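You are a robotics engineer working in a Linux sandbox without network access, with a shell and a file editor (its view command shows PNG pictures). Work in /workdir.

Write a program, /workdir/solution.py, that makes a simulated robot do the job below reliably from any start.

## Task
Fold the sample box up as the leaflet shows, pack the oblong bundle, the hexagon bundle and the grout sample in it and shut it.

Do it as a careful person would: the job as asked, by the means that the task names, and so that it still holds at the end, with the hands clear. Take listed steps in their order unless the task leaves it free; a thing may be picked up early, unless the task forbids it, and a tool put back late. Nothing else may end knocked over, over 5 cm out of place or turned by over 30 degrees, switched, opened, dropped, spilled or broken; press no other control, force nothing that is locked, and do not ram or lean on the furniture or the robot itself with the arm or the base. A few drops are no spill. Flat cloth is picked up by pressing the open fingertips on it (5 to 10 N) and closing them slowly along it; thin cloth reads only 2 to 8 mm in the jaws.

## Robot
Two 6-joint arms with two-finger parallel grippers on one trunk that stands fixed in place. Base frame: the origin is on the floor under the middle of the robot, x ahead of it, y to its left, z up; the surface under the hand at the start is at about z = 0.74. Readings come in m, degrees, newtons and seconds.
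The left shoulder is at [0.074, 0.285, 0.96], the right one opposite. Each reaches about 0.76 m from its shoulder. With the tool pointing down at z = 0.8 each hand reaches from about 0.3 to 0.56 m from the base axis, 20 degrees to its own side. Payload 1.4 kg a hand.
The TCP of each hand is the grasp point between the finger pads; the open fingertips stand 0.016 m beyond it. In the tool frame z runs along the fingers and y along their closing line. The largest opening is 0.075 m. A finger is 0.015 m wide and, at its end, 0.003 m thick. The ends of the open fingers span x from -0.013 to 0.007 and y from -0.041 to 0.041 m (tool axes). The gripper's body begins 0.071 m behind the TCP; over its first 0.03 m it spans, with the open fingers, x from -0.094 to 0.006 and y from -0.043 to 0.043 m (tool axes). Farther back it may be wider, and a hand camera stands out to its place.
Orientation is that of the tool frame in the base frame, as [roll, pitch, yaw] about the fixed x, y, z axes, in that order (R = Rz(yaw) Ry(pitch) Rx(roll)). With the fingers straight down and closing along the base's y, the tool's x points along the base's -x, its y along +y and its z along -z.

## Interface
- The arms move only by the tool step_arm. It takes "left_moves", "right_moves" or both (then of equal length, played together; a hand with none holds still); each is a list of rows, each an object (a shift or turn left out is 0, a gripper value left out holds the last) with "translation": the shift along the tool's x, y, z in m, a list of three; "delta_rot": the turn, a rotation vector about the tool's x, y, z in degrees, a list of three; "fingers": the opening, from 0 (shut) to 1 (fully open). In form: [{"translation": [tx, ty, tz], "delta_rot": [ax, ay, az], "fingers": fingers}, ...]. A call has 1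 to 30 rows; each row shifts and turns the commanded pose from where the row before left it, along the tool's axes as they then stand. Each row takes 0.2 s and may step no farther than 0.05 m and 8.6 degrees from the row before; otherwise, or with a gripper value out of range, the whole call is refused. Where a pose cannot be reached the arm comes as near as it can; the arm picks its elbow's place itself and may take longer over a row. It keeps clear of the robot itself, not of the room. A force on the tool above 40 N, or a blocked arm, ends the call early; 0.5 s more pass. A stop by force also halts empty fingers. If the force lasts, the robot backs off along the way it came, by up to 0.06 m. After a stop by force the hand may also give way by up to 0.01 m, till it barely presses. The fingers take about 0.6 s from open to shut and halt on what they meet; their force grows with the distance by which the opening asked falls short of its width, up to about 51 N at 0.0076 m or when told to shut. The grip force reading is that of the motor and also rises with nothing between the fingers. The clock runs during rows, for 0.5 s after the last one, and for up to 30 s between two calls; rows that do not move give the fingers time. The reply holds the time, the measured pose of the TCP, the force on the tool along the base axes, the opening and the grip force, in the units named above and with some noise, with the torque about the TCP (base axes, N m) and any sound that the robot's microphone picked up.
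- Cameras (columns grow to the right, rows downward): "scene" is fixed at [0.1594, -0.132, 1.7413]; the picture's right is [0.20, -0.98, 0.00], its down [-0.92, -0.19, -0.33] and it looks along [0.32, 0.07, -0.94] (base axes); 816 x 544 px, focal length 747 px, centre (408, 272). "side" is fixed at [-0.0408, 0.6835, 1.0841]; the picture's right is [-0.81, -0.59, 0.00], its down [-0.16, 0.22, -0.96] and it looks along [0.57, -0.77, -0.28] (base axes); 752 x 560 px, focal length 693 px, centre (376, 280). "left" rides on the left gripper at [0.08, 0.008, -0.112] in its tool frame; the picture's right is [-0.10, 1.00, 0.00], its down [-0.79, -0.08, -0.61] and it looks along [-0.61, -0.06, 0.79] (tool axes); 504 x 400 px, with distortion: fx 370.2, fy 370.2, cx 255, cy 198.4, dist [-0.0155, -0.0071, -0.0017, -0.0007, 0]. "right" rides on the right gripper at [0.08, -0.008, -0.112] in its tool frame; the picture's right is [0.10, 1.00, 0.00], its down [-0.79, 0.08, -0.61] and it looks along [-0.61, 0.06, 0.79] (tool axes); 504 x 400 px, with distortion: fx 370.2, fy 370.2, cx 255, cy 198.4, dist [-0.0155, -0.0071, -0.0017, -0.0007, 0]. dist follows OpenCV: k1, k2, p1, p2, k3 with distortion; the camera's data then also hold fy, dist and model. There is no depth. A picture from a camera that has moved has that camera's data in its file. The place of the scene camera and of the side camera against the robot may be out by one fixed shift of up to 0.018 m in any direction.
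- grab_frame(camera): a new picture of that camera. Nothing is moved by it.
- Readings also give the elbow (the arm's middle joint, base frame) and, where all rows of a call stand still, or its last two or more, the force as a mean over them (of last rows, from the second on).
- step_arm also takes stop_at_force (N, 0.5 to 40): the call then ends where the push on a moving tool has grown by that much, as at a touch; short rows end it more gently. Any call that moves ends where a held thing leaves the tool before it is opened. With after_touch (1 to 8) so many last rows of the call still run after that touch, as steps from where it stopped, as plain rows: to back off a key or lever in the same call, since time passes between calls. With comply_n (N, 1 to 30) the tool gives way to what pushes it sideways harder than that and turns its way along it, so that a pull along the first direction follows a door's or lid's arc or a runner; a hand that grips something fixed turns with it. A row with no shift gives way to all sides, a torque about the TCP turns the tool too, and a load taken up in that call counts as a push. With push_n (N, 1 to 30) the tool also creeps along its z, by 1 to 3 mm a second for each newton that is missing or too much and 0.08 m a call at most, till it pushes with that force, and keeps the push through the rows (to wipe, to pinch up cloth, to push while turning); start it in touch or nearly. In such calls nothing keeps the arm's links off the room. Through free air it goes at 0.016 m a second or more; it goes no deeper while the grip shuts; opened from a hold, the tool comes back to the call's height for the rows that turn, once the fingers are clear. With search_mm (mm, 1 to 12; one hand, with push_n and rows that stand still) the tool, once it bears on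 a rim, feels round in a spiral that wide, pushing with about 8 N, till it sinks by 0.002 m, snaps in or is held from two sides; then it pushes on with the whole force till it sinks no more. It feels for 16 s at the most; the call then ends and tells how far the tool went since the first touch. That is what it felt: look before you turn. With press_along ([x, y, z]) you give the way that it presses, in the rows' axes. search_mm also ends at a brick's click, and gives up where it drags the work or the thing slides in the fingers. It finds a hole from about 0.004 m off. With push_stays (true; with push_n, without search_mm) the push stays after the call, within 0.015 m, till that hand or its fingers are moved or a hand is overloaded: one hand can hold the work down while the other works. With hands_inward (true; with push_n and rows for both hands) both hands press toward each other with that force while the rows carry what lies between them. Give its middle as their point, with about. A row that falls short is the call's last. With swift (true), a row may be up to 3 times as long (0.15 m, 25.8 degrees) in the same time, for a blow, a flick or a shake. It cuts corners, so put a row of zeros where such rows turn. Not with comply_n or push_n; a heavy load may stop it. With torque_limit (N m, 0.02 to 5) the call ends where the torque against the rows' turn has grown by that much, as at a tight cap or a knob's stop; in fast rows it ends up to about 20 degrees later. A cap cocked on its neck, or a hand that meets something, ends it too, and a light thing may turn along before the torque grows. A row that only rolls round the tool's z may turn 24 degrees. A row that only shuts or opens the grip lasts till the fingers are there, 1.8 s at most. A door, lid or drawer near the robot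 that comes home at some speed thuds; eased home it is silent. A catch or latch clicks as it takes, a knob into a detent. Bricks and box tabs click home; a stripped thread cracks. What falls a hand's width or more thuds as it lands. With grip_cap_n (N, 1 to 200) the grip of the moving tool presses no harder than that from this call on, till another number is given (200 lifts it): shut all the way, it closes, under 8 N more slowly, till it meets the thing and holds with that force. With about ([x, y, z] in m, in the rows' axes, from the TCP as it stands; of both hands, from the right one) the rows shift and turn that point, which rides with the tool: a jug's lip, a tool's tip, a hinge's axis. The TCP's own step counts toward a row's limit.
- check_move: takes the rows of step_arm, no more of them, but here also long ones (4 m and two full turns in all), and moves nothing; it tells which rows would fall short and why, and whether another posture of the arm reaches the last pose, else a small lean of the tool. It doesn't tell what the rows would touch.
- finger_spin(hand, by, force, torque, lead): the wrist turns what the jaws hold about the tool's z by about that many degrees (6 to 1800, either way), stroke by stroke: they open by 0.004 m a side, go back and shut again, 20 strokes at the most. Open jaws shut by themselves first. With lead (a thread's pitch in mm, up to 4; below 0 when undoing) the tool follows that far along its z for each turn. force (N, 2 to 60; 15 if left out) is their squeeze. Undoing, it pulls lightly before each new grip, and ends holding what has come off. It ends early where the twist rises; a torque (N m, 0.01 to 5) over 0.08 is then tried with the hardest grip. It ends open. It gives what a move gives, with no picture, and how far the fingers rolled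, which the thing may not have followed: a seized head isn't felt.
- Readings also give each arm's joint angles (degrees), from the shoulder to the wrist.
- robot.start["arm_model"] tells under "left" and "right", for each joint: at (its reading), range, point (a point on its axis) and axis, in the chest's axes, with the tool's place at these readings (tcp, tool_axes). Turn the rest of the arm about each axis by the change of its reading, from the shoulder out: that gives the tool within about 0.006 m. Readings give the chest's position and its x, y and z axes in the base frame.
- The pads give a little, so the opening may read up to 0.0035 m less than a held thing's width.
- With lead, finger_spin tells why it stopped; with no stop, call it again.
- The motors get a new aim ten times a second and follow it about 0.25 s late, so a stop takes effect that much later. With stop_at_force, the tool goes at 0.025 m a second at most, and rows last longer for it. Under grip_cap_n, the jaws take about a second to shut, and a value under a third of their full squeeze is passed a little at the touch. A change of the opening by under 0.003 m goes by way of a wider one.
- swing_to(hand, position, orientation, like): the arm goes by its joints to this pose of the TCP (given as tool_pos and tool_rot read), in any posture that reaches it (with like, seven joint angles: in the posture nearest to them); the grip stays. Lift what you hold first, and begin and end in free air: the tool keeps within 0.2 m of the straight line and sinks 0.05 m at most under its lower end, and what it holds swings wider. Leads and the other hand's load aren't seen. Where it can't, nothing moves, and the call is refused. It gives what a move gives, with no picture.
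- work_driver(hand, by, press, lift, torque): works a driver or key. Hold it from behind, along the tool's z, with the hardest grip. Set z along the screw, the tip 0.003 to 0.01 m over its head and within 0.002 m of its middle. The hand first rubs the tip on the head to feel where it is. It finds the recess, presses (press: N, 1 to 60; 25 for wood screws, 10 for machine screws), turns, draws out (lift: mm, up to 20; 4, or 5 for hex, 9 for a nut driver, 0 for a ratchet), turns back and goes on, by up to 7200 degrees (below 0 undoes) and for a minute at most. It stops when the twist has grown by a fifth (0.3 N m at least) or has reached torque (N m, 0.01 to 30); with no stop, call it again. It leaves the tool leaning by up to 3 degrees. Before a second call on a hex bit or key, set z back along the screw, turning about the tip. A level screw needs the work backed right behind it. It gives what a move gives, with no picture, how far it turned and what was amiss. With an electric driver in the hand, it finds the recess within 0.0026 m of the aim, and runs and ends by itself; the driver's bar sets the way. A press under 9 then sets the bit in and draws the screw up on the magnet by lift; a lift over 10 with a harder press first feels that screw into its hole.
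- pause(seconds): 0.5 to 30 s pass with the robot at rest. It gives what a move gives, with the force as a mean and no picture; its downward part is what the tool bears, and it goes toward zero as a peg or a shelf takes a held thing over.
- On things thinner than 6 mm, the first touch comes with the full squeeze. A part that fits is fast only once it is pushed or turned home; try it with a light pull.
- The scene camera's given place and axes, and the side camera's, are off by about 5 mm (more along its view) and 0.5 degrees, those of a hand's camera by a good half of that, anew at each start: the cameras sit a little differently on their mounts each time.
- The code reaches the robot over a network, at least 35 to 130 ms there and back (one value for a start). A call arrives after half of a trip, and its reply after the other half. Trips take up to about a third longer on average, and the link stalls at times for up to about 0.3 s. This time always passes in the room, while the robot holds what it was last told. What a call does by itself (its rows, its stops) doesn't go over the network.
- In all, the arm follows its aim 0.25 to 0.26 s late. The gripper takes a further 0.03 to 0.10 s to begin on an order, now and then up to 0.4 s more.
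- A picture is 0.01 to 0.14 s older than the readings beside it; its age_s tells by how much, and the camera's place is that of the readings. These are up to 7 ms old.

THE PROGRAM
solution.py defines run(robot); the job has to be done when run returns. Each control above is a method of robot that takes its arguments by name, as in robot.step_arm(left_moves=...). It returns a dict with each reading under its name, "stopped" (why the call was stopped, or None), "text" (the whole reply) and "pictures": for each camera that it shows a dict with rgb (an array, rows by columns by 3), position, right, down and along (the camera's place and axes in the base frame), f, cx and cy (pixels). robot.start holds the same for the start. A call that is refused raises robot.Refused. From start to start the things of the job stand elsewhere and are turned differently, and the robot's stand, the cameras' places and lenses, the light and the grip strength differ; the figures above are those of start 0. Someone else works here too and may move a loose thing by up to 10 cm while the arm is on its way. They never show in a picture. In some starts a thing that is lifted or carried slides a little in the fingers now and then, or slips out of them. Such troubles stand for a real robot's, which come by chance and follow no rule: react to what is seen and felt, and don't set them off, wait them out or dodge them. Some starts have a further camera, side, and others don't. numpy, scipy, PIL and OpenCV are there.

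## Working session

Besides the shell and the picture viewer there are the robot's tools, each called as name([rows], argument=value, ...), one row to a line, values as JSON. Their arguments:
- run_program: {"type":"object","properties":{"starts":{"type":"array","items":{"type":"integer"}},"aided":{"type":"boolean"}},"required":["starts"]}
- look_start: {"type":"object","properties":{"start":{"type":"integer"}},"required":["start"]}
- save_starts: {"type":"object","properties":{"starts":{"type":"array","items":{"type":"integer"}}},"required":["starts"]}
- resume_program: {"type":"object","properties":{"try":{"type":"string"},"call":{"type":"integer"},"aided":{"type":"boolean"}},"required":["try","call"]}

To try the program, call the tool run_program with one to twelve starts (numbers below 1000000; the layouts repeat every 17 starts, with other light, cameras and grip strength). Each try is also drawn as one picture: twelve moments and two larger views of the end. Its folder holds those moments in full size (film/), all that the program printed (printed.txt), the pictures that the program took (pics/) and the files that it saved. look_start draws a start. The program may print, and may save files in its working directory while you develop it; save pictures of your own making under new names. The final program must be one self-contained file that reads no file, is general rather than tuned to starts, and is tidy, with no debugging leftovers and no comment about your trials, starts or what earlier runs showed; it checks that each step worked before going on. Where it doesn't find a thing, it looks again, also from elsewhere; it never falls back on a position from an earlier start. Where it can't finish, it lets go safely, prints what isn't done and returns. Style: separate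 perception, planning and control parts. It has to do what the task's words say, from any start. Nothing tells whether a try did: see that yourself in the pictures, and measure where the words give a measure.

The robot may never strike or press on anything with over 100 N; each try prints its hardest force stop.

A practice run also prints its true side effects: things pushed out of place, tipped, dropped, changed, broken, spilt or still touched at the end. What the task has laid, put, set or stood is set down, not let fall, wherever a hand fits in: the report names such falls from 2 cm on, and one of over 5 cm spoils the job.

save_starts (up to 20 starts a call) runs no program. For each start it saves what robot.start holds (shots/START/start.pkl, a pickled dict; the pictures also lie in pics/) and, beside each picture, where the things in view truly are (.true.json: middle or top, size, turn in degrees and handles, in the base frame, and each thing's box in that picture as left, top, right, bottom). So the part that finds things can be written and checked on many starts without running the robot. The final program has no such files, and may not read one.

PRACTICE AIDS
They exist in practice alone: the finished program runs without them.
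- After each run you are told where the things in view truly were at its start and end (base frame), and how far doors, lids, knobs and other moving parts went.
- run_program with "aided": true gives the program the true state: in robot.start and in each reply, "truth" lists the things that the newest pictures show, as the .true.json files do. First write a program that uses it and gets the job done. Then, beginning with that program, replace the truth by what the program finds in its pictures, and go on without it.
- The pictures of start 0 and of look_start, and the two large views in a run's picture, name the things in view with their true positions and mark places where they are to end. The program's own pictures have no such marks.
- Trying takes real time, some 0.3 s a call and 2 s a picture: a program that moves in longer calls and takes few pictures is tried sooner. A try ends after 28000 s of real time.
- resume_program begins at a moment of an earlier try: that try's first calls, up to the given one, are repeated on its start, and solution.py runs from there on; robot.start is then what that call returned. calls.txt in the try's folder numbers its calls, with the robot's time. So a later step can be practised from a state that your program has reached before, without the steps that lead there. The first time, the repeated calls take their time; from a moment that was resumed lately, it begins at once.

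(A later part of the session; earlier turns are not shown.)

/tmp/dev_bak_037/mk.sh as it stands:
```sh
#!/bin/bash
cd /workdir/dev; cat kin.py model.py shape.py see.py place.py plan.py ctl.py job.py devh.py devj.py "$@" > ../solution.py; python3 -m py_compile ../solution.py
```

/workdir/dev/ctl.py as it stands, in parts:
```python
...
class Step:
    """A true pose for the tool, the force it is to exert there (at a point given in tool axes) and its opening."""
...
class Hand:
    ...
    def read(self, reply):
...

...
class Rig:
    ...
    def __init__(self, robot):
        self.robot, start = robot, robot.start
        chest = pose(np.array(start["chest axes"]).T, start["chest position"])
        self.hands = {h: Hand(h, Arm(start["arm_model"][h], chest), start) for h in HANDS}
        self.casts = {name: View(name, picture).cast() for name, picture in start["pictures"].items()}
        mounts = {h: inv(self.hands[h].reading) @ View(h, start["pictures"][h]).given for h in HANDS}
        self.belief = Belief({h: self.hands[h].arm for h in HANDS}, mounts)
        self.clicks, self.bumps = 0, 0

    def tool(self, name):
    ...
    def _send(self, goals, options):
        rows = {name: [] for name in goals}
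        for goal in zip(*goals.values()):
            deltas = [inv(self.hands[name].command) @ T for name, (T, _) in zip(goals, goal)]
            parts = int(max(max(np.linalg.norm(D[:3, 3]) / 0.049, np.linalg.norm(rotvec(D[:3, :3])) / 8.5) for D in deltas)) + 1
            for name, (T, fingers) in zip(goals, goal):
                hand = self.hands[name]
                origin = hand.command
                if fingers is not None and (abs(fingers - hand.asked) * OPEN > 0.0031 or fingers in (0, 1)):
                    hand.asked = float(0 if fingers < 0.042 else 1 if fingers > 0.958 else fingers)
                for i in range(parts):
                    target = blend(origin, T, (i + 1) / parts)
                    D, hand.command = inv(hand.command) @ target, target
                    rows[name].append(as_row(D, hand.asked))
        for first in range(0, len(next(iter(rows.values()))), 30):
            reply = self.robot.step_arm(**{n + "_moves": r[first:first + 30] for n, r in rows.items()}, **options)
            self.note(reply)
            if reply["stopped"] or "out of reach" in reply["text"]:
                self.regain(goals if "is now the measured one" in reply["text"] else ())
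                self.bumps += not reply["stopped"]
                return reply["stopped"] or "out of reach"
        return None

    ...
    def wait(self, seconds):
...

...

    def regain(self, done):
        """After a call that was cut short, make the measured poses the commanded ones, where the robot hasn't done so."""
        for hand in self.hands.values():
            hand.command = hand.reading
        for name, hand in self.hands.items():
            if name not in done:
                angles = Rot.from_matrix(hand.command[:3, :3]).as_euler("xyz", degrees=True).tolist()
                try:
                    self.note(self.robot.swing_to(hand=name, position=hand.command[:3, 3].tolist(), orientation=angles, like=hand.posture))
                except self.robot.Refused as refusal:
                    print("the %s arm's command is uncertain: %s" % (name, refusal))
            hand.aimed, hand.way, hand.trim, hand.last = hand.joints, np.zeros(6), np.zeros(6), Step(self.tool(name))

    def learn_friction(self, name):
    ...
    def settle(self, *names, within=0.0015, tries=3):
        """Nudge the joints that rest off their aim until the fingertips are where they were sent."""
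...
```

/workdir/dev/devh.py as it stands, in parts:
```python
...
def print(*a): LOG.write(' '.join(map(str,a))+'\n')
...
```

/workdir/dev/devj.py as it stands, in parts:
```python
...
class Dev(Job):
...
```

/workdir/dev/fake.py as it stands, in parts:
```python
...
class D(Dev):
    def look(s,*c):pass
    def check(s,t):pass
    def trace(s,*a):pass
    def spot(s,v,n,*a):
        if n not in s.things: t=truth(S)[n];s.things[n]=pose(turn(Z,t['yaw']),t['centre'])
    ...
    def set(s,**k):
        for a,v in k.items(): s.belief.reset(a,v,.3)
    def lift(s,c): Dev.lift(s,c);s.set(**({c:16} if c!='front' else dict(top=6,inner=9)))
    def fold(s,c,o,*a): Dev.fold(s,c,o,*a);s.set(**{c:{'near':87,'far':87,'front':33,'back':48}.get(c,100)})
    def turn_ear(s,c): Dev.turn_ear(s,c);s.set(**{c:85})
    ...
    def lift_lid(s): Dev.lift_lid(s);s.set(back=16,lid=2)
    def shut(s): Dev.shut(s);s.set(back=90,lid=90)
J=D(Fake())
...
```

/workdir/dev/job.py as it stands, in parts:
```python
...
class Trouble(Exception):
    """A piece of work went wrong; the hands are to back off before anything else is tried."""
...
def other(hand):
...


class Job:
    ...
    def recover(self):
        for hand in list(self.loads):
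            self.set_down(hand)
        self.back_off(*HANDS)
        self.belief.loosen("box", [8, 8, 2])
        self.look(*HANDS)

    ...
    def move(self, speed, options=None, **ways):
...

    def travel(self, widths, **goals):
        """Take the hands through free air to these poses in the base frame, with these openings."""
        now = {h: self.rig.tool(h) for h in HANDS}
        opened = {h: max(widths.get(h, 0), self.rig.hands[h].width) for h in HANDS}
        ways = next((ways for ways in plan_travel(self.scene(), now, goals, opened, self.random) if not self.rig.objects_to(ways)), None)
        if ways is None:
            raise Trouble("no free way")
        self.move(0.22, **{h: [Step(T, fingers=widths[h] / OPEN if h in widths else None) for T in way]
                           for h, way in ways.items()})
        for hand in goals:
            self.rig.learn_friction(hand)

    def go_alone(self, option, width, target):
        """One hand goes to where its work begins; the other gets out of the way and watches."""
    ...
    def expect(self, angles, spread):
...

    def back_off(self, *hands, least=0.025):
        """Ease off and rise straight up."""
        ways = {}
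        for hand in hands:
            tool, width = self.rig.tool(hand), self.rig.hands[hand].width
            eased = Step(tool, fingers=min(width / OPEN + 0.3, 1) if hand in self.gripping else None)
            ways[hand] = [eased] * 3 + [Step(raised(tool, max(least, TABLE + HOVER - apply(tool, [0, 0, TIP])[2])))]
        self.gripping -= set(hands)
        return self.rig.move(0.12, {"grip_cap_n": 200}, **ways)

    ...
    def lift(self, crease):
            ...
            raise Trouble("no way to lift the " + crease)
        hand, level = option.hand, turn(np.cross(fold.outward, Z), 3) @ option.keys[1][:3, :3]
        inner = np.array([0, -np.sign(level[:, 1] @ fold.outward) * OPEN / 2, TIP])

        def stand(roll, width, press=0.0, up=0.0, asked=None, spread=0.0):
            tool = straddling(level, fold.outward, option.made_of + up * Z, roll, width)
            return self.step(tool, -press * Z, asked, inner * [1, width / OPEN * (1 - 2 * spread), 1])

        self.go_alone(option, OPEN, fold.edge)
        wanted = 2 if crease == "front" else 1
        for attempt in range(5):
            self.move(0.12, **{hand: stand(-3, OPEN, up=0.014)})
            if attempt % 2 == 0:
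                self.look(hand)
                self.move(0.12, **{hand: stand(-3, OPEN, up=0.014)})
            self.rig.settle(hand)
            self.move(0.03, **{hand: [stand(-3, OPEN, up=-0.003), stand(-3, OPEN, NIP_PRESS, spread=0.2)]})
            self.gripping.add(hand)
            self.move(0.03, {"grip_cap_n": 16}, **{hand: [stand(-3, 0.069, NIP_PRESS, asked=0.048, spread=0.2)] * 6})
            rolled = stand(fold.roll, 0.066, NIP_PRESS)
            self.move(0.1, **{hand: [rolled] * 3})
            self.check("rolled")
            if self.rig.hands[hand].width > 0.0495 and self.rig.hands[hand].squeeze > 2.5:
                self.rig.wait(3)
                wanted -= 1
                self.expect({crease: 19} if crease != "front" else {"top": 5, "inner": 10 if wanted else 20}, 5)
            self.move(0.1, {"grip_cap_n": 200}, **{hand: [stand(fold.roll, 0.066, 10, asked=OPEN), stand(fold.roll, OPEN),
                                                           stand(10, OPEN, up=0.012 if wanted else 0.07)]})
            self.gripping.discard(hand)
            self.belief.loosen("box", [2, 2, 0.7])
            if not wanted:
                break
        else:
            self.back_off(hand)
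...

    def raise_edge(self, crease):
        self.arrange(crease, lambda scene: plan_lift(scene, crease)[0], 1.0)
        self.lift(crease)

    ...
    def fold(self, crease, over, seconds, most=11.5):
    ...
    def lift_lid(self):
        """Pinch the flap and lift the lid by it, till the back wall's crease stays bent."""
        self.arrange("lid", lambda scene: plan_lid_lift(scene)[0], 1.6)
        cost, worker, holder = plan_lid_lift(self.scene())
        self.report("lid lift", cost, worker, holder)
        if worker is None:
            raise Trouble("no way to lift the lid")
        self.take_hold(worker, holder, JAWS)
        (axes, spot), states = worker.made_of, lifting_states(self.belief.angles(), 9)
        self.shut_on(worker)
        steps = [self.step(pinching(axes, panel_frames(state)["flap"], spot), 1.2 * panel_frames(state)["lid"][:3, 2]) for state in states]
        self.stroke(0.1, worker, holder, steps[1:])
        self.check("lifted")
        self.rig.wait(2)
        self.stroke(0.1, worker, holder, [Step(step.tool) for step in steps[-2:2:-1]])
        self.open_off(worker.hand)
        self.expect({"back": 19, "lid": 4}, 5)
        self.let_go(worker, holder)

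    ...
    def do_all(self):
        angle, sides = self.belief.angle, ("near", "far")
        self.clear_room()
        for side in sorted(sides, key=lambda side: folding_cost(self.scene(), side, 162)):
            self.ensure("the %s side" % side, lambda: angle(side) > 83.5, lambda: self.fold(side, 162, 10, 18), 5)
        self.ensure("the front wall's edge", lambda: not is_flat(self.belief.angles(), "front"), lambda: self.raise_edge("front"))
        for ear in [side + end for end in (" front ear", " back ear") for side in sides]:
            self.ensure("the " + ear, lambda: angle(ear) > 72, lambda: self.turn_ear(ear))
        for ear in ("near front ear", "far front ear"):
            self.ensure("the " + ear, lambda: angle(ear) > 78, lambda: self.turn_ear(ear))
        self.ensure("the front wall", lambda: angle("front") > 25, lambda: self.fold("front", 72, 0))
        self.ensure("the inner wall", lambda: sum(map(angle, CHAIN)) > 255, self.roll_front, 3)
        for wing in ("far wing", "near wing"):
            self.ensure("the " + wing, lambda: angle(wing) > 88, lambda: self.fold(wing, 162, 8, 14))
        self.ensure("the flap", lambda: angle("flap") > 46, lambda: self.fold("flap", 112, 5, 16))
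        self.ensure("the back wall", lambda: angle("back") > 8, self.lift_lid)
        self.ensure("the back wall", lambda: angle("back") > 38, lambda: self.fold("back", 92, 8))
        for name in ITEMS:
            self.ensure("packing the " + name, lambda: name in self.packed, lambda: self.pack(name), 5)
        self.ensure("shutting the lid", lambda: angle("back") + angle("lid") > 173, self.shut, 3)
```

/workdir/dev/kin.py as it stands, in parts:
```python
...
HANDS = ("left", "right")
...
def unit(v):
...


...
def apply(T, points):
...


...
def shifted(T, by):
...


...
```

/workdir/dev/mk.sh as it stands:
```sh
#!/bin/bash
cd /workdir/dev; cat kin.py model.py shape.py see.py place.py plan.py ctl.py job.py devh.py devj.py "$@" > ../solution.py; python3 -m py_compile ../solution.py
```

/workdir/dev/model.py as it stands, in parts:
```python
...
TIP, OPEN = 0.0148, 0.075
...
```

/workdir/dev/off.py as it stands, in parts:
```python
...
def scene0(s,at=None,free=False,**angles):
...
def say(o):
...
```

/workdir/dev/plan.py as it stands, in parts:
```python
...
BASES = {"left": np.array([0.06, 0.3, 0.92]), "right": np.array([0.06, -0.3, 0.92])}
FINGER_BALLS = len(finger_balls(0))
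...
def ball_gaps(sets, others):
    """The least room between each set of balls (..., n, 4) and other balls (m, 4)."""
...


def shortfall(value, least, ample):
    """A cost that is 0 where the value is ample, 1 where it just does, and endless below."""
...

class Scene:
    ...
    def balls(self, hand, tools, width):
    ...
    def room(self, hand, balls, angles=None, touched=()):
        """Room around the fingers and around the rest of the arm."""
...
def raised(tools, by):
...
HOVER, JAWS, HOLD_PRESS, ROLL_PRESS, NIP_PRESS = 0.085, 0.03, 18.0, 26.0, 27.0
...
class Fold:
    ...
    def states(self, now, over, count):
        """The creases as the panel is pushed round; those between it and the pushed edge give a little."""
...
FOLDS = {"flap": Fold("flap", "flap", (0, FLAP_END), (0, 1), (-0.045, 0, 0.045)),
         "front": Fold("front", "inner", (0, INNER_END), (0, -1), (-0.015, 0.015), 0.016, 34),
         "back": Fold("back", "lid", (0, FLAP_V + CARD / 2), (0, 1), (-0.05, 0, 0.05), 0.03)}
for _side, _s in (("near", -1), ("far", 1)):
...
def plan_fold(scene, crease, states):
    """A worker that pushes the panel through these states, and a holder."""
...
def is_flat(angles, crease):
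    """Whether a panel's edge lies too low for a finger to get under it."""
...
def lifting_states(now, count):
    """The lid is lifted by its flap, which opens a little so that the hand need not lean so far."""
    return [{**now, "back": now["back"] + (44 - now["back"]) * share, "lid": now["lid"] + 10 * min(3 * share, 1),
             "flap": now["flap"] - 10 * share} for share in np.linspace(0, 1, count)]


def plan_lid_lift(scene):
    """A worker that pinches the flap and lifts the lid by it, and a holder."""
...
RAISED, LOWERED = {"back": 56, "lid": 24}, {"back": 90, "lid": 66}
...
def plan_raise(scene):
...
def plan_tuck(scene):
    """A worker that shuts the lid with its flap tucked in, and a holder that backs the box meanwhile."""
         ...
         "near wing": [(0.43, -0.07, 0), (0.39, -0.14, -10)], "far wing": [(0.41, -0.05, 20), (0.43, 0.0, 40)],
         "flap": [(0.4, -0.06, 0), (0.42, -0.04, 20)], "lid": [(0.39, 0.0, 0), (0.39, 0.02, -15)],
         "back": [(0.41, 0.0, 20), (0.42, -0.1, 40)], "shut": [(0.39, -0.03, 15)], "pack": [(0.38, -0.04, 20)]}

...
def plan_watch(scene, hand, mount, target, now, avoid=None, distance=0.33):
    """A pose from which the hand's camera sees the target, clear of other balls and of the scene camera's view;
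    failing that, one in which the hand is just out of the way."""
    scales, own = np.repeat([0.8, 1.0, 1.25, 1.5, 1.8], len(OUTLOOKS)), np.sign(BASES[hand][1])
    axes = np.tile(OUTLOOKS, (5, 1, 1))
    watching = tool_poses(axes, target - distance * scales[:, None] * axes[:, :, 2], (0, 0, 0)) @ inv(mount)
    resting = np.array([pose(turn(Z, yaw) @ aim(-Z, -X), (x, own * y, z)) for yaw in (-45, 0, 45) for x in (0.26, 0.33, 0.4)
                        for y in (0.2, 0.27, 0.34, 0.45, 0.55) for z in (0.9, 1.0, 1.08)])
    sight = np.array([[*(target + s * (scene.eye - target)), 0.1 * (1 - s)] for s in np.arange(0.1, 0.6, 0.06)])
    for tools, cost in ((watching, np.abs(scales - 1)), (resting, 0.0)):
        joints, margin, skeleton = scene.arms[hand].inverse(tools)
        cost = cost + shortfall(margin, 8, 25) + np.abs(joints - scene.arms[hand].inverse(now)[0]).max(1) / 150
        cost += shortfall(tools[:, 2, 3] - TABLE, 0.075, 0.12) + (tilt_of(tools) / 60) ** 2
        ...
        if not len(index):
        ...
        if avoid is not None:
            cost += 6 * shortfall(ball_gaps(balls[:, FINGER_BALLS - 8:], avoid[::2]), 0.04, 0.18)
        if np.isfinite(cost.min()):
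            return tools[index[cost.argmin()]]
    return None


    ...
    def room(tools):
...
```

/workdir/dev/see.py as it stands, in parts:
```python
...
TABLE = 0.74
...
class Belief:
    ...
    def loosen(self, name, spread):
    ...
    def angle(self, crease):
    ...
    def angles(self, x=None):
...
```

```bash
cd /workdir; cp -r dev /tmp/dev_bak_039; python3 - <<'E'
import re
def sub(f,a,b):
    s=open(f).read();assert s.count(a)==1,(f,a,s.count(a));open(f,'w').write(s.replace(a,b))
P,J,C='dev/plan.py','dev/job.py','dev/ctl.py'
sub(P,'''    for tools, cost in ((watching, np.abs(scales - 1)), (resting, 0.0)):
''','''    best = (np.inf, None)
    for tools, cost in ((watching, np.abs(scales - 1)), (resting, 3.0)):
''')
sub(P,'''0.04, 0.18)
        if np.isfinite(cost.min()):
            return tools[index[cost.argmin()]]
    return None
''','''0.04, 0.2)
        best = min(best, (cost.min(), tools[index[cost.argmin()]]), key=lambda choice: choice[0])
    return best[1]
''')
sub(P,"cost += 6 * shortfall(ball_gaps(balls[:, FINGER_BALLS - 8:], avoid[::2]),","cost += 12 * shortfall(ball_gaps(balls[:, :], avoid[::2]),")
sub(P,"ball_gaps(balls[:, :], avoid[::2])","ball_gaps(balls[:, ::2], avoid[::2])")
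sub(P,'(44 - now["back"])','(52 - now["back"])')
sub(P,'''"flap": now["flap"] - 10 * share} for''','''"flap": now["flap"] - 6 * share} for''')
sub(C,'''        self.clicks, self.bumps = 0, 0
''','''        self.clicks, self.bumps, self.unsure = 0, 0, set()
''')
sub(C,'''                self.regain(goals if "is now the measured one" in reply["text"] else ())
''','''                self.unsure = set(HANDS) - set(goals if "is now the measured one" in reply["text"] else ())
                self.regain()
''')
sub(C,'''    def regain(self, done):
        """After a call that was cut short, make the measured poses the commanded ones, where the robot hasn't done so."""
        for hand in self.hands.values():
            hand.command = hand.reading
        for name, hand in self.hands.items():
            if name not in done:
''','''    def regain(self):
        """After a call that was cut short, make the measured poses the commanded ones, where the robot hasn't done so."""
        for hand in self.hands.values():
            hand.command = hand.reading
        for name, hand in self.hands.items():
            if name in self.unsure:
''')
sub(C,'''like=hand.posture))
                except self.robot.Refused as refusal:
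                    print("the %s arm's command is uncertain: %s" % (name, refusal))
''','''like=hand.posture))
                    self.unsure.discard(name)
                except self.robot.Refused as refusal:
                    print("the %s arm's command is uncertain: %s" % (name, refusal))
''')
sub(J,'''        self.back_off(*HANDS)
        self.belief.loosen("box", [8, 8, 2])
''','''        for apart in (0, 0.03, 0.05, 0.05):
            stop = self.back_off(*HANDS, apart=apart)
            if self.rig.unsure and not stop:
                self.rig.regain()
            if not stop and not self.rig.unsure:
                break
        self.belief.loosen("box", [8, 8, 2])
''')
sub(J,'''    def back_off(self, *hands, least=0.025):
        """Ease off and rise straight up."""
        ways = {}
        for hand in hands:
            tool, width = self.rig.tool(hand), self.rig.hands[hand].width
            eased = Step(tool, fingers=min(width / OPEN + 0.3, 1) if hand in self.gripping else None)
            ways[hand] = [eased] * 3 + [Step(raised(tool, max(least, TABLE + HOVER - apply(tool, [0, 0, TIP])[2])))]
''','''    def back_off(self, *hands, least=0.025, apart=0.0):
        """Ease off and rise, straight up or so far away from the other hand."""
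        ways, tools = {}, {hand: self.rig.tool(hand) for hand in HANDS}
        up = max(least, *(TABLE + HOVER - apply(tools[hand], [0, 0, TIP])[2] for hand in hands))
        for hand in hands:
            away = unit((apply(tools[hand], -0.1 * Z) - apply(tools[other(hand)], -0.1 * Z)) * [1, 1, 0] + 0.2 * BASES[hand] * Y)
            eased = Step(tools[hand], fingers=min(self.rig.hands[hand].width / OPEN + 0.3, 1) if hand in self.gripping else None)
            ways[hand] = [eased] * 3 + [Step(shifted(tools[hand], up * Z * (tools[hand][2, 3] < 1.05) + apart * away))]
''')
sub(J,'''        now = {h: self.rig.tool(h) for h in HANDS}
        opened =''','''        for hand in set(goals) - set(self.loads):
            scene = self.scene()
            if min(scene.room(hand, scene.balls(hand, self.rig.tool(hand)[None], self.rig.hands[hand].width))) < 0.004:
                if self.back_off(hand, least=0.035):
                    raise Trouble("the hand is not free")
        now = {h: self.rig.tool(h) for h in HANDS}
        opened =''')
s=open(J).read()
a=s.index('        self.go_alone(option, OPEN, fold.edge)');b=s.index('    def raise_edge')
s=s[:a]+'''        def nip(press):
            self.move(0.03, **{hand: [stand(-3, OPEN, up=-0.003), stand(-3, OPEN, press, spread=0.2)]})
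            self.gripping.add(hand)
            self.move(0.03, {"grip_cap_n": 16}, **{hand: [stand(-3, 0.069, press, asked=0.048, spread=0.2)] * 6})
            self.move(0.1, **{hand: [stand(fold.roll, 0.066, press)] * 3})
            self.check("rolled")
            caught = self.rig.hands[hand].width > 0.0495 and self.rig.hands[hand].squeeze > 2.5
            if caught:
                self.rig.wait(3)
            self.move(0.1, {"grip_cap_n": 200}, **{hand: [stand(fold.roll, 0.066, 10, asked=OPEN), stand(fold.roll, OPEN)]})
            self.gripping.discard(hand)
            return caught

        self.go_alone(option, OPEN, fold.edge)
        self.move(0.12, **{hand: stand(-3, OPEN, up=0.014)})
        self.look(hand)
        press = NIP_PRESS
        for _ in range(4):
            self.move(0.12, **{hand: stand(-3, OPEN, up=0.014)})
            self.rig.settle(hand)
            try:
                caught = nip(press)
            except Trouble as trouble:
                if "force" not in str(trouble):
                    raise
                caught, press = False, press - 4
            self.move(0.1, {"grip_cap_n": 200}, **{hand: stand(10, OPEN, up=0.035, asked=OPEN)})
            self.gripping.discard(hand)
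            self.doubt({"top": 5, "inner": 15} if crease == "front" else {crease: 19 * caught}, 12)
            self.belief.loosen("box", [2, 2, 0.7])
            self.look(hand, other(hand))
            if not is_flat(self.belief.angles(), crease):
                break
        self.back_off(hand)

'''+s[b:]
s=s.replace('self.doubt(','self.expect(')
open(J,'w').write(s)
E
sed -i 's/do(.flap.,fold_cost(.flap.,172),1.6,flap=103)/do("flap",fold_cost("flap",112),2,flap=60)/; s/do(.shut.,lambda sc:plan_shut(sc)\[0\],1.2)/do("shut",shutting_cost,1.8,**RAISED);do("shut",lambda sc:plan_tuck(sc)[0],2.0)/' dev/sim.py
sed -i "s/'back':48}.get/'back':48,'flap':60}.get/; s/    def shut(s): Dev.shut(s);s.set(back=90,lid=90)/    def shut(s): Dev.shut(s);s.set(back=90,lid=90)/" dev/fake.py
cat > /tmp/t.py <<'E'
exec(open('/workdir/dev/off.py').read())
import time
A=dict(near=89,far=89,near_front_ear=89,far_front_ear=89,near_back_ear=89,far_back_ear=89,front=89,top=90,inner=90,near_wing=99,far_wing=99,flap=60)
for at in [(x,y,yaw) for yaw in(-20,0,20,40) for x in(.33,.38,.43) for y in(-.14,-.07,0,.07)]:
    sc=scene0(0,at,True,**A);t=time.time()
    l=plan_lid_lift(sc)[0]
    sc=scene0(0,at,True,**A,back=45,lid=3);r=plan_raise(sc)
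    sc=scene0(0,at,True,**A,**RAISED);c,w,h=plan_tuck(sc)
    print(at,'lift %.1f raise %.1f tuck %.1f'%(l,r[0],c),say(w),'|',say(h),'%.1fs'%(time.time()-t))
E
dev/mk.sh; python3 /tmp/t.py
```

```text
(0.33, -0.14, -20) lift 0.8 raise 0.2 tuck inf - | - 1.7s
(0.33, -0.07, -20) lift 0.6 raise 0.2 tuck inf - | - 1.5s
(0.33, 0, -20) lift 0.7 raise 0.2 tuck inf - | - 1.5s
(0.33, 0.07, -20) lift 0.8 raise 0.1 tuck inf - | - 1.5s
(0.38, -0.14, -20) lift 0.8 raise 0.2 tuck 1.5 r c=1.11 at=0.0 tilt=28 az=-180 x=180 | l c=0.36 at=0.0 tilt=36 az=90 x=-131 1.9s
(0.38, -0.07, -20) lift 0.6 raise 0.2 tuck inf - | - 1.6s
(0.38, 0, -20) lift 0.6 raise 0.2 tuck inf - | - 2.4s
(0.38, 0.07, -20) lift 0.8 raise 0.1 tuck inf - | - 2.0s
(0.43, -0.14, -20) lift 0.8 raise 0.2 tuck 1.5 r c=1.32 at=0.0 tilt=28 az=-180 x=180 | l c=0.18 at=0.0 tilt=24 az=120 x=-150 2.2s
(0.43, -0.07, -20) lift 0.6 raise 0.2 tuck inf - | - 1.8s
(0.43, 0, -20) lift 0.9 raise 0.2 tuck inf - | - 2.0s
(0.43, 0.07, -20) lift 1.1 raise 0.2 tuck inf - | - 1.6s
(0.33, -0.14, 0) lift 1.3 raise 0.3 tuck 0.9 r c=0.58 at=0.0 tilt=14 az=-180 x=180 | l c=0.36 at=0.0 tilt=36 az=90 x=131 1.8s
(0.33, -0.07, 0) lift 0.9 raise 0.3 tuck 0.9 r c=0.82 at=0.0 tilt=21 az=-180 x=180 | l c=0.04 at=0.0 tilt=12 az=60 x=-151 1.9s
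(0.33, 0, 0) lift 0.8 raise 0.2 tuck inf - | - 1.7s
(0.33, 0.07, 0) lift 0.9 raise 0.2 tuck inf - | - 1.8s
(0.38, -0.14, 0) lift 0.9 raise 0.3 tuck 0.7 r c=0.70 at=0.0 tilt=21 az=-180 x=180 | l c=0.04 at=0.0 tilt=12 az=60 x=-151 1.9s
(0.38, -0.07, 0) lift 0.7 raise 0.3 tuck 1.3 r c=1.04 at=0.0 tilt=28 az=-180 x=180 | l c=0.14 at=0.0 tilt=12 az=60 x=150 1.9s
(0.38, 0, 0) lift 0.6 raise 0.2 tuck inf - | - 2.2s
(0.38, 0.07, 0) lift 0.6 raise 0.2 tuck inf - | - 2.2s
(0.43, -0.14, 0) lift 0.9 raise 0.3 tuck 0.9 r c=0.75 at=0.0 tilt=21 az=-180 x=180 | l c=0.04 at=0.0 tilt=12 az=90 x=-121 2.0s
(0.43, -0.07, 0) lift 0.8 raise 0.3 tuck 1.5 r c=1.48 at=-30.0 tilt=28 az=-180 x=180 | l c=0.04 at=-30.0 tilt=12 az=120 x=-150 2.0s
(0.43, 0, 0) lift 0.6 raise 0.2 tuck inf - | - 1.8s
(0.43, 0.07, 0) lift 0.9 raise 0.2 tuck inf - | - 1.7s
(0.33, -0.14, 20) lift inf raise 0.4 tuck 0.5 r c=0.50 at=0.0 tilt=14 az=-180 x=180 | l c=0.05 at=0.0 tilt=12 az=60 x=179 1.6s
(0.33, -0.07, 20) lift inf raise 0.4 tuck 0.7 r c=0.70 at=0.0 tilt=21 az=-180 x=180 | l c=0.02 at=0.0 tilt=0 az=-180 x=-150 1.6s
(0.33, 0, 20) lift inf raise 0.3 tuck 1.1 r c=1.04 at=0.0 tilt=28 az=-180 x=180 | l c=0.02 at=0.0 tilt=0 az=-180 x=-150 1.9s
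(0.33, 0.07, 20) lift inf raise 0.3 tuck inf - | - 1.9s
(0.38, -0.14, 20) lift inf raise 0.3 tuck 0.6 r c=0.51 at=0.0 tilt=14 az=-180 x=180 | l c=0.05 at=0.0 tilt=12 az=60 x=179 1.6s
(0.38, -0.07, 20) lift inf raise 0.3 tuck 0.9 r c=0.70 at=0.0 tilt=21 az=-180 x=180 | l c=0.16 at=0.0 tilt=24 az=60 x=176 1.5s
(0.38, 0, 20) lift inf raise 0.3 tuck 1.3 r c=1.06 at=0.0 tilt=28 az=-180 x=180 | l c=0.14 at=0.0 tilt=12 az=60 x=150 1.4s
(0.38, 0.07, 20) lift inf raise 0.3 tuck inf - | - 1.1s
(0.43, -0.14, 20) lift inf raise 0.3 tuck 0.9 r c=0.70 at=0.0 tilt=21 az=-180 x=180 | l c=0.16 at=0.0 tilt=24 az=60 x=176 1.2s
(0.43, -0.07, 20) lift 1.7 raise 0.3 tuck 1.1 r c=0.75 at=0.0 tilt=21 az=-180 x=180 | l c=0.36 at=0.0 tilt=36 az=90 x=131 1.6s
(0.43, 0, 20) lift 1.2 raise 0.3 tuck 1.5 r c=1.52 at=-30.0 tilt=28 az=-180 x=180 | l c=0.02 at=-30.0 tilt=0 az=-180 x=-150 1.5s
(0.43, 0.07, 20) lift 1.0 raise 0.3 tuck inf - | - 1.4s
(0.33, -0.14, 40) lift inf raise 0.6 tuck 1.1 r c=0.50 at=0.0 tilt=14 az=-180 x=180 | l c=0.46 at=0.0 tilt=36 az=-0 x=0 1.2s
(0.33, -0.07, 40) lift inf raise 0.6 tuck 1.3 r c=0.50 at=0.0 tilt=14 az=-180 x=180 | l c=0.05 at=30.0 tilt=12 az=60 x=179 1.4s
(0.33, 0, 40) lift inf raise 0.6 tuck 1.5 r c=0.70 at=0.0 tilt=21 az=-180 x=180 | l c=0.05 at=30.0 tilt=12 az=60 x=179 1.2s
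(0.33, 0.07, 40) lift inf raise 0.6 tuck 1.8 r c=1.04 at=0.0 tilt=28 az=-180 x=180 | l c=0.12 at=0.0 tilt=12 az=-90 x=-151 1.1s
(0.38, -0.14, 40) lift inf raise 0.2 tuck 0.7 r c=0.50 at=0.0 tilt=14 az=-180 x=180 | l c=0.17 at=0.0 tilt=24 az=60 x=25 1.4s
(0.38, -0.07, 40) lift inf raise 0.4 tuck 0.7 r c=0.52 at=0.0 tilt=14 az=-180 x=180 | l c=0.05 at=0.0 tilt=0 az=-180 x=0 1.6s
(0.38, 0, 40) lift inf raise 0.5 tuck 0.8 r c=0.70 at=0.0 tilt=21 az=-180 x=180 | l c=0.05 at=0.0 tilt=0 az=-180 x=0 1.3s
(0.38, 0.07, 40) lift inf raise 0.4 tuck 1.5 r c=1.44 at=0.0 tilt=28 az=-180 x=180 | l c=0.02 at=0.0 tilt=0 az=-180 x=-150 1.4s
(0.43, -0.14, 40) lift inf raise 0.2 tuck 0.8 r c=0.59 at=0.0 tilt=14 az=-180 x=180 | l c=0.16 at=0.0 tilt=24 az=60 x=176 1.2s
(0.43, -0.07, 40) lift inf raise 0.3 tuck 0.9 r c=0.70 at=0.0 tilt=21 az=-180 x=180 | l c=0.17 at=0.0 tilt=24 az=60 x=25 1.2s
(0.43, 0, 40) lift inf raise 0.5 tuck 1.2 r c=1.04 at=0.0 tilt=28 az=-180 x=180 | l c=0.05 at=0.0 tilt=0 az=-180 x=0 1.3s
(0.43, 0.07, 40) lift inf raise 0.4 tuck 1.7 r c=1.71 at=-30.0 tilt=28 az=-180 x=180 | l c=0.02 at=-30.0 tilt=0 az=-180 x=-150 1.4s
```

```bash
cd /workdir; python3 - <<'E'
def sub(f,a,b):
    s=open(f).read();assert s.count(a)==1,(f,a,s.count(a));open(f,'w').write(s.replace(a,b))
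sub('dev/plan.py','"shut": [(0.39, -0.03, 15)]','"shut": [(0.38, -0.11, 10), (0.38, -0.04, 35)]')
sub('dev/plan.py','"lid": [(0.39, 0.0, 0), (0.39, 0.02, -15)]','"lid": [(0.39, -0.07, 0), (0.39, 0.0, -15)]')
sub('dev/fake.py',"    def look(s,*c):pass\n","    def look(s,*c):\n        if s.lifting and len(c)==2 and s.spy.n>s.lifting[1]+7: s.set(**({s.lifting[0]:16} if s.lifting[0]!='front' else dict(top=6,inner=15)))\n    lifting=None\n")
sub('dev/fake.py',"    def lift(s,c): Dev.lift(s,c);s.set(**({c:16} if c!='front' else dict(top=6,inner=9)))","    def lift(s,c): s.lifting=(c,s.spy.n);Dev.lift(s,c);s.lifting=None")
E
dev/mk.sh; cd dev; time python3 fake.py 9; grep -v -e LOOK /tmp/dry/log.txt | cut -c1-140 | tail -32
```

```text
DONE the near front ear 178 t=328 top=6 inner=15 near=87 nfe=85 nbe=85 far=87 ffe=85 fbe=85
DONE the far front ear 178 t=328 top=6 inner=15 near=87 nfe=85 nbe=85 far=87 ffe=85 fbe=85
PLAN 178 front 0.33 r c=0.17 at=-15.0 tilt=16 az=-90 x=137 | l c=0.13 at=[ 0. 60.  3.] tilt=12 az=30 x=30
DONE the front wall 200 t=354 front=33 top=6 inner=15 near=87 nfe=85 nbe=85 far=87 ffe=85 fbe=85
PLAN 200 roll 0.79 r c=0.50 at=-40.0 tilt=22 az=-87 x=-180 | l c=0.07 at=[-20.  40.   3.] tilt=12 az=180 x=-149
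DONE the inner wall 239 t=399 front=90 top=81 inner=98 near=87 nfe=85 nbe=85 far=87 ffe=85 fbe=85
PLAN 239 slide [43. -1. 40.] 1 0.00 r c=0.00 at=[-122.    0.    0.] tilt=3 az=-180 x=-90 | -
PLAN 245 lift far wing 0.13 l c=0.13 at=[ 62. 200.   3.] tilt=7 az=74 x=98 | -
PLAN 256 far wing 1.53 l c=0.15 at=200.0 tilt=16 az=23 x=155 | r c=1.28 at=[-48. 178.   3.] tilt=24 az=-90 x=-55
DONE the far wing 283 t=470 front=90 top=81 inner=98 near=87 nfe=85 nbe=85 far=87 ffe=85 fbe=85 fw=100
PLAN 283 slide [43. -7.  0.] 1 0.00 l c=0.00 at=[-122.   55.    0.] tilt=3 az=-180 x=90 | -
PLAN 290 lift near wing 0.06 l c=0.06 at=[-62. 248.   3.] tilt=7 az=106 x=82 | -
PLAN 300 near wing 1.82 r c=0.71 at=200.0 tilt=24 az=-112 x=-62 | l c=0.64 at=[ 20. 225.   3.] tilt=24 az=60 x=-85
DONE the near wing 327 t=547 front=90 top=81 inner=98 near=87 nfe=85 nbe=85 nw=100 far=87 ffe=85 fbe=85 fw=100
PLAN 327 lift flap 0.05 l c=0.05 at=[-45. 260.   3.] tilt=7 az=164 x=-172 | -
PLAN 337 flap 0.66 l c=0.17 at=-45.0 tilt=16 az=90 x=-137 | r c=0.45 at=[-48. 178.   3.] tilt=12 az=-120 x=179
DONE the flap 360 t=593 front=90 top=81 inner=98 flap=60 near=87 nfe=85 nbe=85 nw=100 far=87 ffe=85 fbe=85 fw=100
PLAN 360 lid lift 0.76 l c=0.27 at=[-45. 308.   0.] tilt=39 az=136 x=-166 | r c=0.07 at=[ 40. -20.   3.] tilt=12 az=120 x=120
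DONE the back wall 372 t=616 front=90 top=81 inner=98 back=16 flap=60 near=87 nfe=85 nbe=85 nw=100 far=87 ffe=85 fbe=85 fw=100
PLAN 372 slide [41. -1. 20.] 1 0.00 l c=0.00 at=[-122.   55.    0.] tilt=3 az=-180 x=90 | -
PLAN 378 back 3.05 l c=1.72 at=50.0 tilt=16 az=90 x=-137 | r c=1.16 at=[ 50. -30.   3.] tilt=24 az=-150 x=175
DONE the back wall 414 t=670 front=90 top=81 inner=98 back=48 flap=60 near=87 nfe=85 nbe=85 nw=100 far=87 ffe=85 fbe=85 fw=100
PLAN 414 carry oblong bundle 0.10 - | -
DONE packing the oblong bundle 428 t=688 front=90 top=81 inner=98 back=48 flap=60 near=87 nfe=85 nbe=85 nw=100 far=87 ffe=85 fbe=85 fw=100
PLAN 428 carry hexagon bundle 0.72 - | -
DONE packing the hexagon bundle 442 t=710 front=90 top=81 inner=98 back=48 flap=60 near=87 nfe=85 nbe=85 nw=100 far=87 ffe=85 fbe=85 fw=100
PLAN 442 carry grout sample 2.20 - | -
PLAN 455 carry grout sample 0.15 - | -
DONE packing the grout sample 470 t=751 front=90 top=81 inner=98 back=48 flap=60 near=87 nfe=85 nbe=85 nw=100 far=87 ffe=85 fbe=85 fw=100
PLAN 470 raise 0.25 l c=0.25 at=50.0 tilt=16 az=90 x=-137 | -
PLAN 495 tuck 1.20 r c=1.17 at=0.0 tilt=28 az=-180 x=180 | l c=0.02 at=0.0 tilt=0 az=-180 x=-150
DONE shutting the lid 533 t=837 front=90 top=81 inner=98 back=90 lid=90 flap=88 near=87 nfe=85 nbe=85 nw=100 far=87 ffe=85 fbe=85 fw=100
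real	1m42.686s
user	2m16.717s
sys	0m1.083s
```

```bash
cd /workdir; sed -i 's/(-0.05, 0, 0.05), 0.03)}/(-0.05, 0, 0.05), 0.022)}/' dev/plan.py; cat > /tmp/t.py <<'E'
exec(open('/workdir/dev/off.py').read())
import time
A=dict(near=89,far=89,near_front_ear=89,far_front_ear=89,near_back_ear=89,far_back_ear=89,front=89,top=90,inner=90,near_wing=99,far_wing=99,flap=58)
for at in [(x,y,yaw) for yaw in(-10,0,10,20) for x in(.36,.39,.43) for y in(-.13,-.07,0)]:
    sc=scene0(0,at,True,**A);t=time.time()
    l=plan_lid_lift(sc)[0]
    sc=scene0(0,at,True,**A,back=19,lid=3);c,w,h=plan_fold(sc,'back',FOLDS['back'].states(sc.angles,92,5))
    print(at,'lift %.1f back %.1f'%(l,c),say(w),'|',say(h))
E
python3 /tmp/t.py | cut -c1-150
```

```text
(0.36, -0.13, -10) lift 0.7 back inf - | -
(0.36, -0.07, -10) lift 0.6 back inf - | -
(0.36, 0, -10) lift 0.7 back inf - | -
(0.39, -0.13, -10) lift 0.7 back inf - | -
(0.39, -0.07, -10) lift 0.6 back inf - | -
(0.39, 0, -10) lift 0.6 back inf - | -
(0.43, -0.13, -10) lift 0.7 back inf - | -
(0.43, -0.07, -10) lift 0.7 back inf - | -
(0.43, 0, -10) lift 0.7 back inf - | -
(0.36, -0.13, 0) lift 1.0 back 2.4 l c=0.79 at=0.0 tilt=16 az=90 x=-137 | r c=1.46 at=[  0. -42.   3.] tilt=12 az=-120 x=179
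(0.36, -0.07, 0) lift 0.7 back inf - | -
(0.36, 0, 0) lift 0.8 back inf - | -
(0.39, -0.13, 0) lift 0.9 back 2.4 l c=0.83 at=0.0 tilt=16 az=90 x=-137 | r c=1.37 at=[  0. -42.   3.] tilt=12 az=-120 x=179
(0.39, -0.07, 0) lift 0.7 back inf - | -
(0.39, 0, 0) lift 0.6 back inf - | -
(0.43, -0.13, 0) lift 0.9 back 2.4 l c=0.80 at=-50.0 tilt=16 az=90 x=-137 | r c=1.40 at=[-50. -42.   3.] tilt=12 az=-120 x=179
(0.43, -0.07, 0) lift 0.7 back 2.9 l c=0.91 at=0.0 tilt=16 az=90 x=-114 | r c=1.84 at=[  0. -42.   3.] tilt=12 az=-120 x=179
(0.43, 0, 0) lift 0.6 back inf - | -
(0.36, -0.13, 10) lift 1.9 back 2.1 l c=0.82 at=0.0 tilt=16 az=90 x=-137 | r c=1.06 at=[  0. -42.   3.] tilt=12 az=-120 x=179
(0.36, -0.07, 10) lift 1.1 back 2.4 l c=0.79 at=0.0 tilt=16 az=90 x=-137 | r c=1.40 at=[  0. -42.   3.] tilt=12 az=-120 x=179
(0.36, 0, 10) lift 0.8 back inf - | -
(0.39, -0.13, 10) lift 1.5 back 2.1 l c=0.79 at=0.0 tilt=16 az=90 x=-137 | r c=1.06 at=[-25. -42.   3.] tilt=12 az=-120 x=179
(0.39, -0.07, 10) lift 1.0 back 2.2 l c=0.79 at=0.0 tilt=16 az=90 x=-137 | r c=1.29 at=[  0. -42.   3.] tilt=12 az=-120 x=179
(0.39, 0, 10) lift 0.8 back 2.9 l c=0.79 at=0.0 tilt=16 az=90 x=-137 | r c=1.90 at=[  0. -42.   3.] tilt=12 az=-120 x=179
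(0.43, -0.13, 10) lift 1.3 back 2.0 l c=0.80 at=0.0 tilt=16 az=112 x=-137 | r c=1.06 at=[  0. -42.   3.] tilt=12 az=-120 x=179
(0.43, -0.07, 10) lift 1.0 back 2.1 l c=0.79 at=0.0 tilt=16 az=90 x=-137 | r c=1.18 at=[  0. -42.   3.] tilt=12 az=-120 x=179
(0.43, 0, 10) lift 0.8 back 2.6 l c=0.79 at=0.0 tilt=16 az=90 x=-137 | r c=1.69 at=[  0. -42.   3.] tilt=12 az=-120 x=179
(0.36, -0.13, 20) lift inf back 2.2 l c=0.91 at=50.0 tilt=16 az=90 x=-159 | r c=1.06 at=[ 25. -42.   3.] tilt=12 az=-120 x=179
(0.36, -0.07, 20) lift inf back 2.1 l c=0.82 at=50.0 tilt=16 az=90 x=-137 | r c=1.06 at=[ 25. -42.   3.] tilt=12 az=-120 x=179
(0.36, 0, 20) lift inf back 2.3 l c=0.79 at=0.0 tilt=16 az=90 x=-137 | r c=1.33 at=[  0. -42.   3.] tilt=12 az=-120 x=179
(0.39, -0.13, 20) lift inf back 2.2 l c=0.89 at=50.0 tilt=16 az=112 x=-158 | r c=1.06 at=[ 25. -42.   3.] tilt=12 az=-120 x=179
(0.39, -0.07, 20) lift inf back 2.3 l c=1.02 at=0.0 tilt=16 az=112 x=-137 | r c=1.06 at=[  0. -42.   3.] tilt=12 az=-120 x=179
(0.39, 0, 20) lift inf back 2.2 l c=0.79 at=0.0 tilt=16 az=90 x=-137 | r c=1.21 at=[  0. -42.   3.] tilt=12 az=-120 x=179
(0.43, -0.13, 20) lift inf back 2.3 l c=1.05 at=0.0 tilt=24 az=135 x=-154 | r c=1.06 at=[  0. -42.   3.] tilt=12 az=-120 x=179
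(0.43, -0.07, 20) lift 1.7 back 2.1 l c=0.79 at=50.0 tilt=16 az=90 x=-137 | r c=1.06 at=[ 25. -42.   3.] tilt=12 az=-120 x=179
(0.43, 0, 20) lift 1.0 back 2.1 l c=0.79 at=50.0 tilt=16 az=90 x=-137 | r c=1.02 at=[ 25. -30.   3.] tilt=24 az=-150 x=175
```

```bash
cd /workdir; sed -i 's/sc.angles,92,5/sc.angles,80,5/; s/for yaw in(-10,0,10,20) for x in(.36,.39,.43)/for yaw in(-10,0,10,20) for x in(.39,.43)/' /tmp/t.py; python3 /tmp/t.py | cut -c1-150
```

```text
(0.39, -0.13, -10) lift 0.7 back 1.1 l c=0.79 at=-50.0 tilt=16 az=90 x=-137 | r c=0.33 at=[-50. -42.   3.] tilt=0 az=-180 x=180
(0.39, -0.07, -10) lift 0.6 back 1.4 l c=0.79 at=-50.0 tilt=16 az=90 x=-137 | r c=0.42 at=[-25. -30.   3.] tilt=24 az=-60 x=-95
(0.39, 0, -10) lift 0.6 back 1.7 l c=0.80 at=50.0 tilt=16 az=112 x=-137 | r c=0.77 at=[ 25. -30.   3.] tilt=24 az=-150 x=175
(0.43, -0.13, -10) lift 0.7 back 1.1 l c=0.79 at=-50.0 tilt=16 az=112 x=-137 | r c=0.33 at=[-50. -42.   3.] tilt=0 az=-180 x=180
(0.43, -0.07, -10) lift 0.7 back 1.4 l c=0.89 at=-50.0 tilt=16 az=90 x=-114 | r c=0.53 at=[-50. -42.   3.] tilt=0 az=-180 x=180
(0.43, 0, -10) lift 0.7 back 1.6 l c=0.79 at=0.0 tilt=16 az=112 x=-137 | r c=0.81 at=[  0. -30.   3.] tilt=24 az=-150 x=175
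(0.39, -0.13, 0) lift 0.9 back 1.1 l c=0.79 at=-50.0 tilt=16 az=90 x=-137 | r c=0.33 at=[-50. -42.   3.] tilt=0 az=-180 x=180
(0.39, -0.07, 0) lift 0.7 back 1.1 l c=0.79 at=-50.0 tilt=16 az=90 x=-137 | r c=0.33 at=[-50. -42.   3.] tilt=0 az=-180 x=180
(0.39, 0, 0) lift 0.6 back 1.4 l c=0.79 at=-50.0 tilt=16 az=90 x=-137 | r c=0.56 at=[-50. -42.   3.] tilt=0 az=-180 x=180
(0.43, -0.13, 0) lift 0.9 back 1.1 l c=0.79 at=-50.0 tilt=16 az=90 x=-137 | r c=0.33 at=[-50. -42.   3.] tilt=0 az=-180 x=180
(0.43, -0.07, 0) lift 0.7 back 1.1 l c=0.79 at=-50.0 tilt=16 az=90 x=-137 | r c=0.33 at=[-50. -42.   3.] tilt=0 az=-180 x=180
(0.43, 0, 0) lift 0.6 back 1.2 l c=0.79 at=-50.0 tilt=16 az=90 x=-137 | r c=0.41 at=[-50. -42.   3.] tilt=0 az=-180 x=180
(0.39, -0.13, 10) lift 1.5 back 1.1 l c=0.79 at=0.0 tilt=16 az=90 x=-137 | r c=0.33 at=[  0. -42.   3.] tilt=0 az=-180 x=180
(0.39, -0.07, 10) lift 1.0 back 1.1 l c=0.79 at=-50.0 tilt=16 az=90 x=-137 | r c=0.33 at=[-50. -42.   3.] tilt=0 az=-180 x=180
(0.39, 0, 10) lift 0.8 back 1.1 l c=0.79 at=-50.0 tilt=16 az=90 x=-137 | r c=0.33 at=[-50. -42.   3.] tilt=0 az=-180 x=180
(0.43, -0.13, 10) lift 1.3 back 1.1 l c=0.79 at=-50.0 tilt=16 az=90 x=-137 | r c=0.29 at=[-50. -42.   3.] tilt=12 az=180 x=180
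(0.43, -0.07, 10) lift 1.0 back 1.3 l c=0.79 at=-50.0 tilt=16 az=90 x=-137 | r c=0.33 at=[-25. -42.   3.] tilt=0 az=-180 x=180
(0.43, 0, 10) lift 0.8 back 1.1 l c=0.79 at=-50.0 tilt=16 az=90 x=-137 | r c=0.33 at=[-50. -42.   3.] tilt=0 az=-180 x=180
(0.39, -0.13, 20) lift inf back 1.7 l c=0.85 at=50.0 tilt=16 az=90 x=-137 | r c=0.69 at=[ 25. -42.   3.] tilt=24 az=180 x=180
(0.39, -0.07, 20) lift inf back 1.1 l c=0.82 at=0.0 tilt=16 az=90 x=-137 | r c=0.33 at=[  0. -42.   3.] tilt=0 az=-180 x=180
(0.39, 0, 20) lift inf back 1.1 l c=0.79 at=-50.0 tilt=16 az=90 x=-137 | r c=0.33 at=[-50. -42.   3.] tilt=0 az=-180 x=180
(0.43, -0.13, 20) lift inf back 1.4 l c=1.03 at=0.0 tilt=16 az=112 x=-137 | r c=0.33 at=[  0. -42.   3.] tilt=0 az=-180 x=180
(0.43, -0.07, 20) lift 1.7 back 1.1 l c=0.79 at=0.0 tilt=16 az=90 x=-137 | r c=0.33 at=[  0. -42.   3.] tilt=0 az=-180 x=180
(0.43, 0, 20) lift 1.0 back 1.1 l c=0.79 at=-50.0 tilt=16 az=90 x=-137 | r c=0.33 at=[-50. -42.   3.] tilt=0 az=-180 x=180
```

```bash
cd /workdir; python3 - <<'E'
def sub(f,a,b):
    s=open(f).read();assert s.count(a)==1,(f,a,s.count(a));open(f,'w').write(s.replace(a,b))
sub('dev/plan.py','"back": [(0.41, 0.0, 20), (0.42, -0.1, 40)]','"back": [(0.41, -0.07, 5), (0.41, 0.0, 20)]')
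sub('dev/job.py','angle("back") > 38, lambda: self.fold("back", 92, 8))','angle("back") > 29, lambda: self.fold("back", 82, 8))')
sub('dev/job.py','angle("back") > 8, self.lift_lid','angle("back") > 11, self.lift_lid')
sub('dev/job.py','self.expect({"back": 19, "lid": 4}, 5)','self.expect({"back": 18, "lid": 2}, 6)')
E
dev/mk.sh
```

```text
(no output)
```

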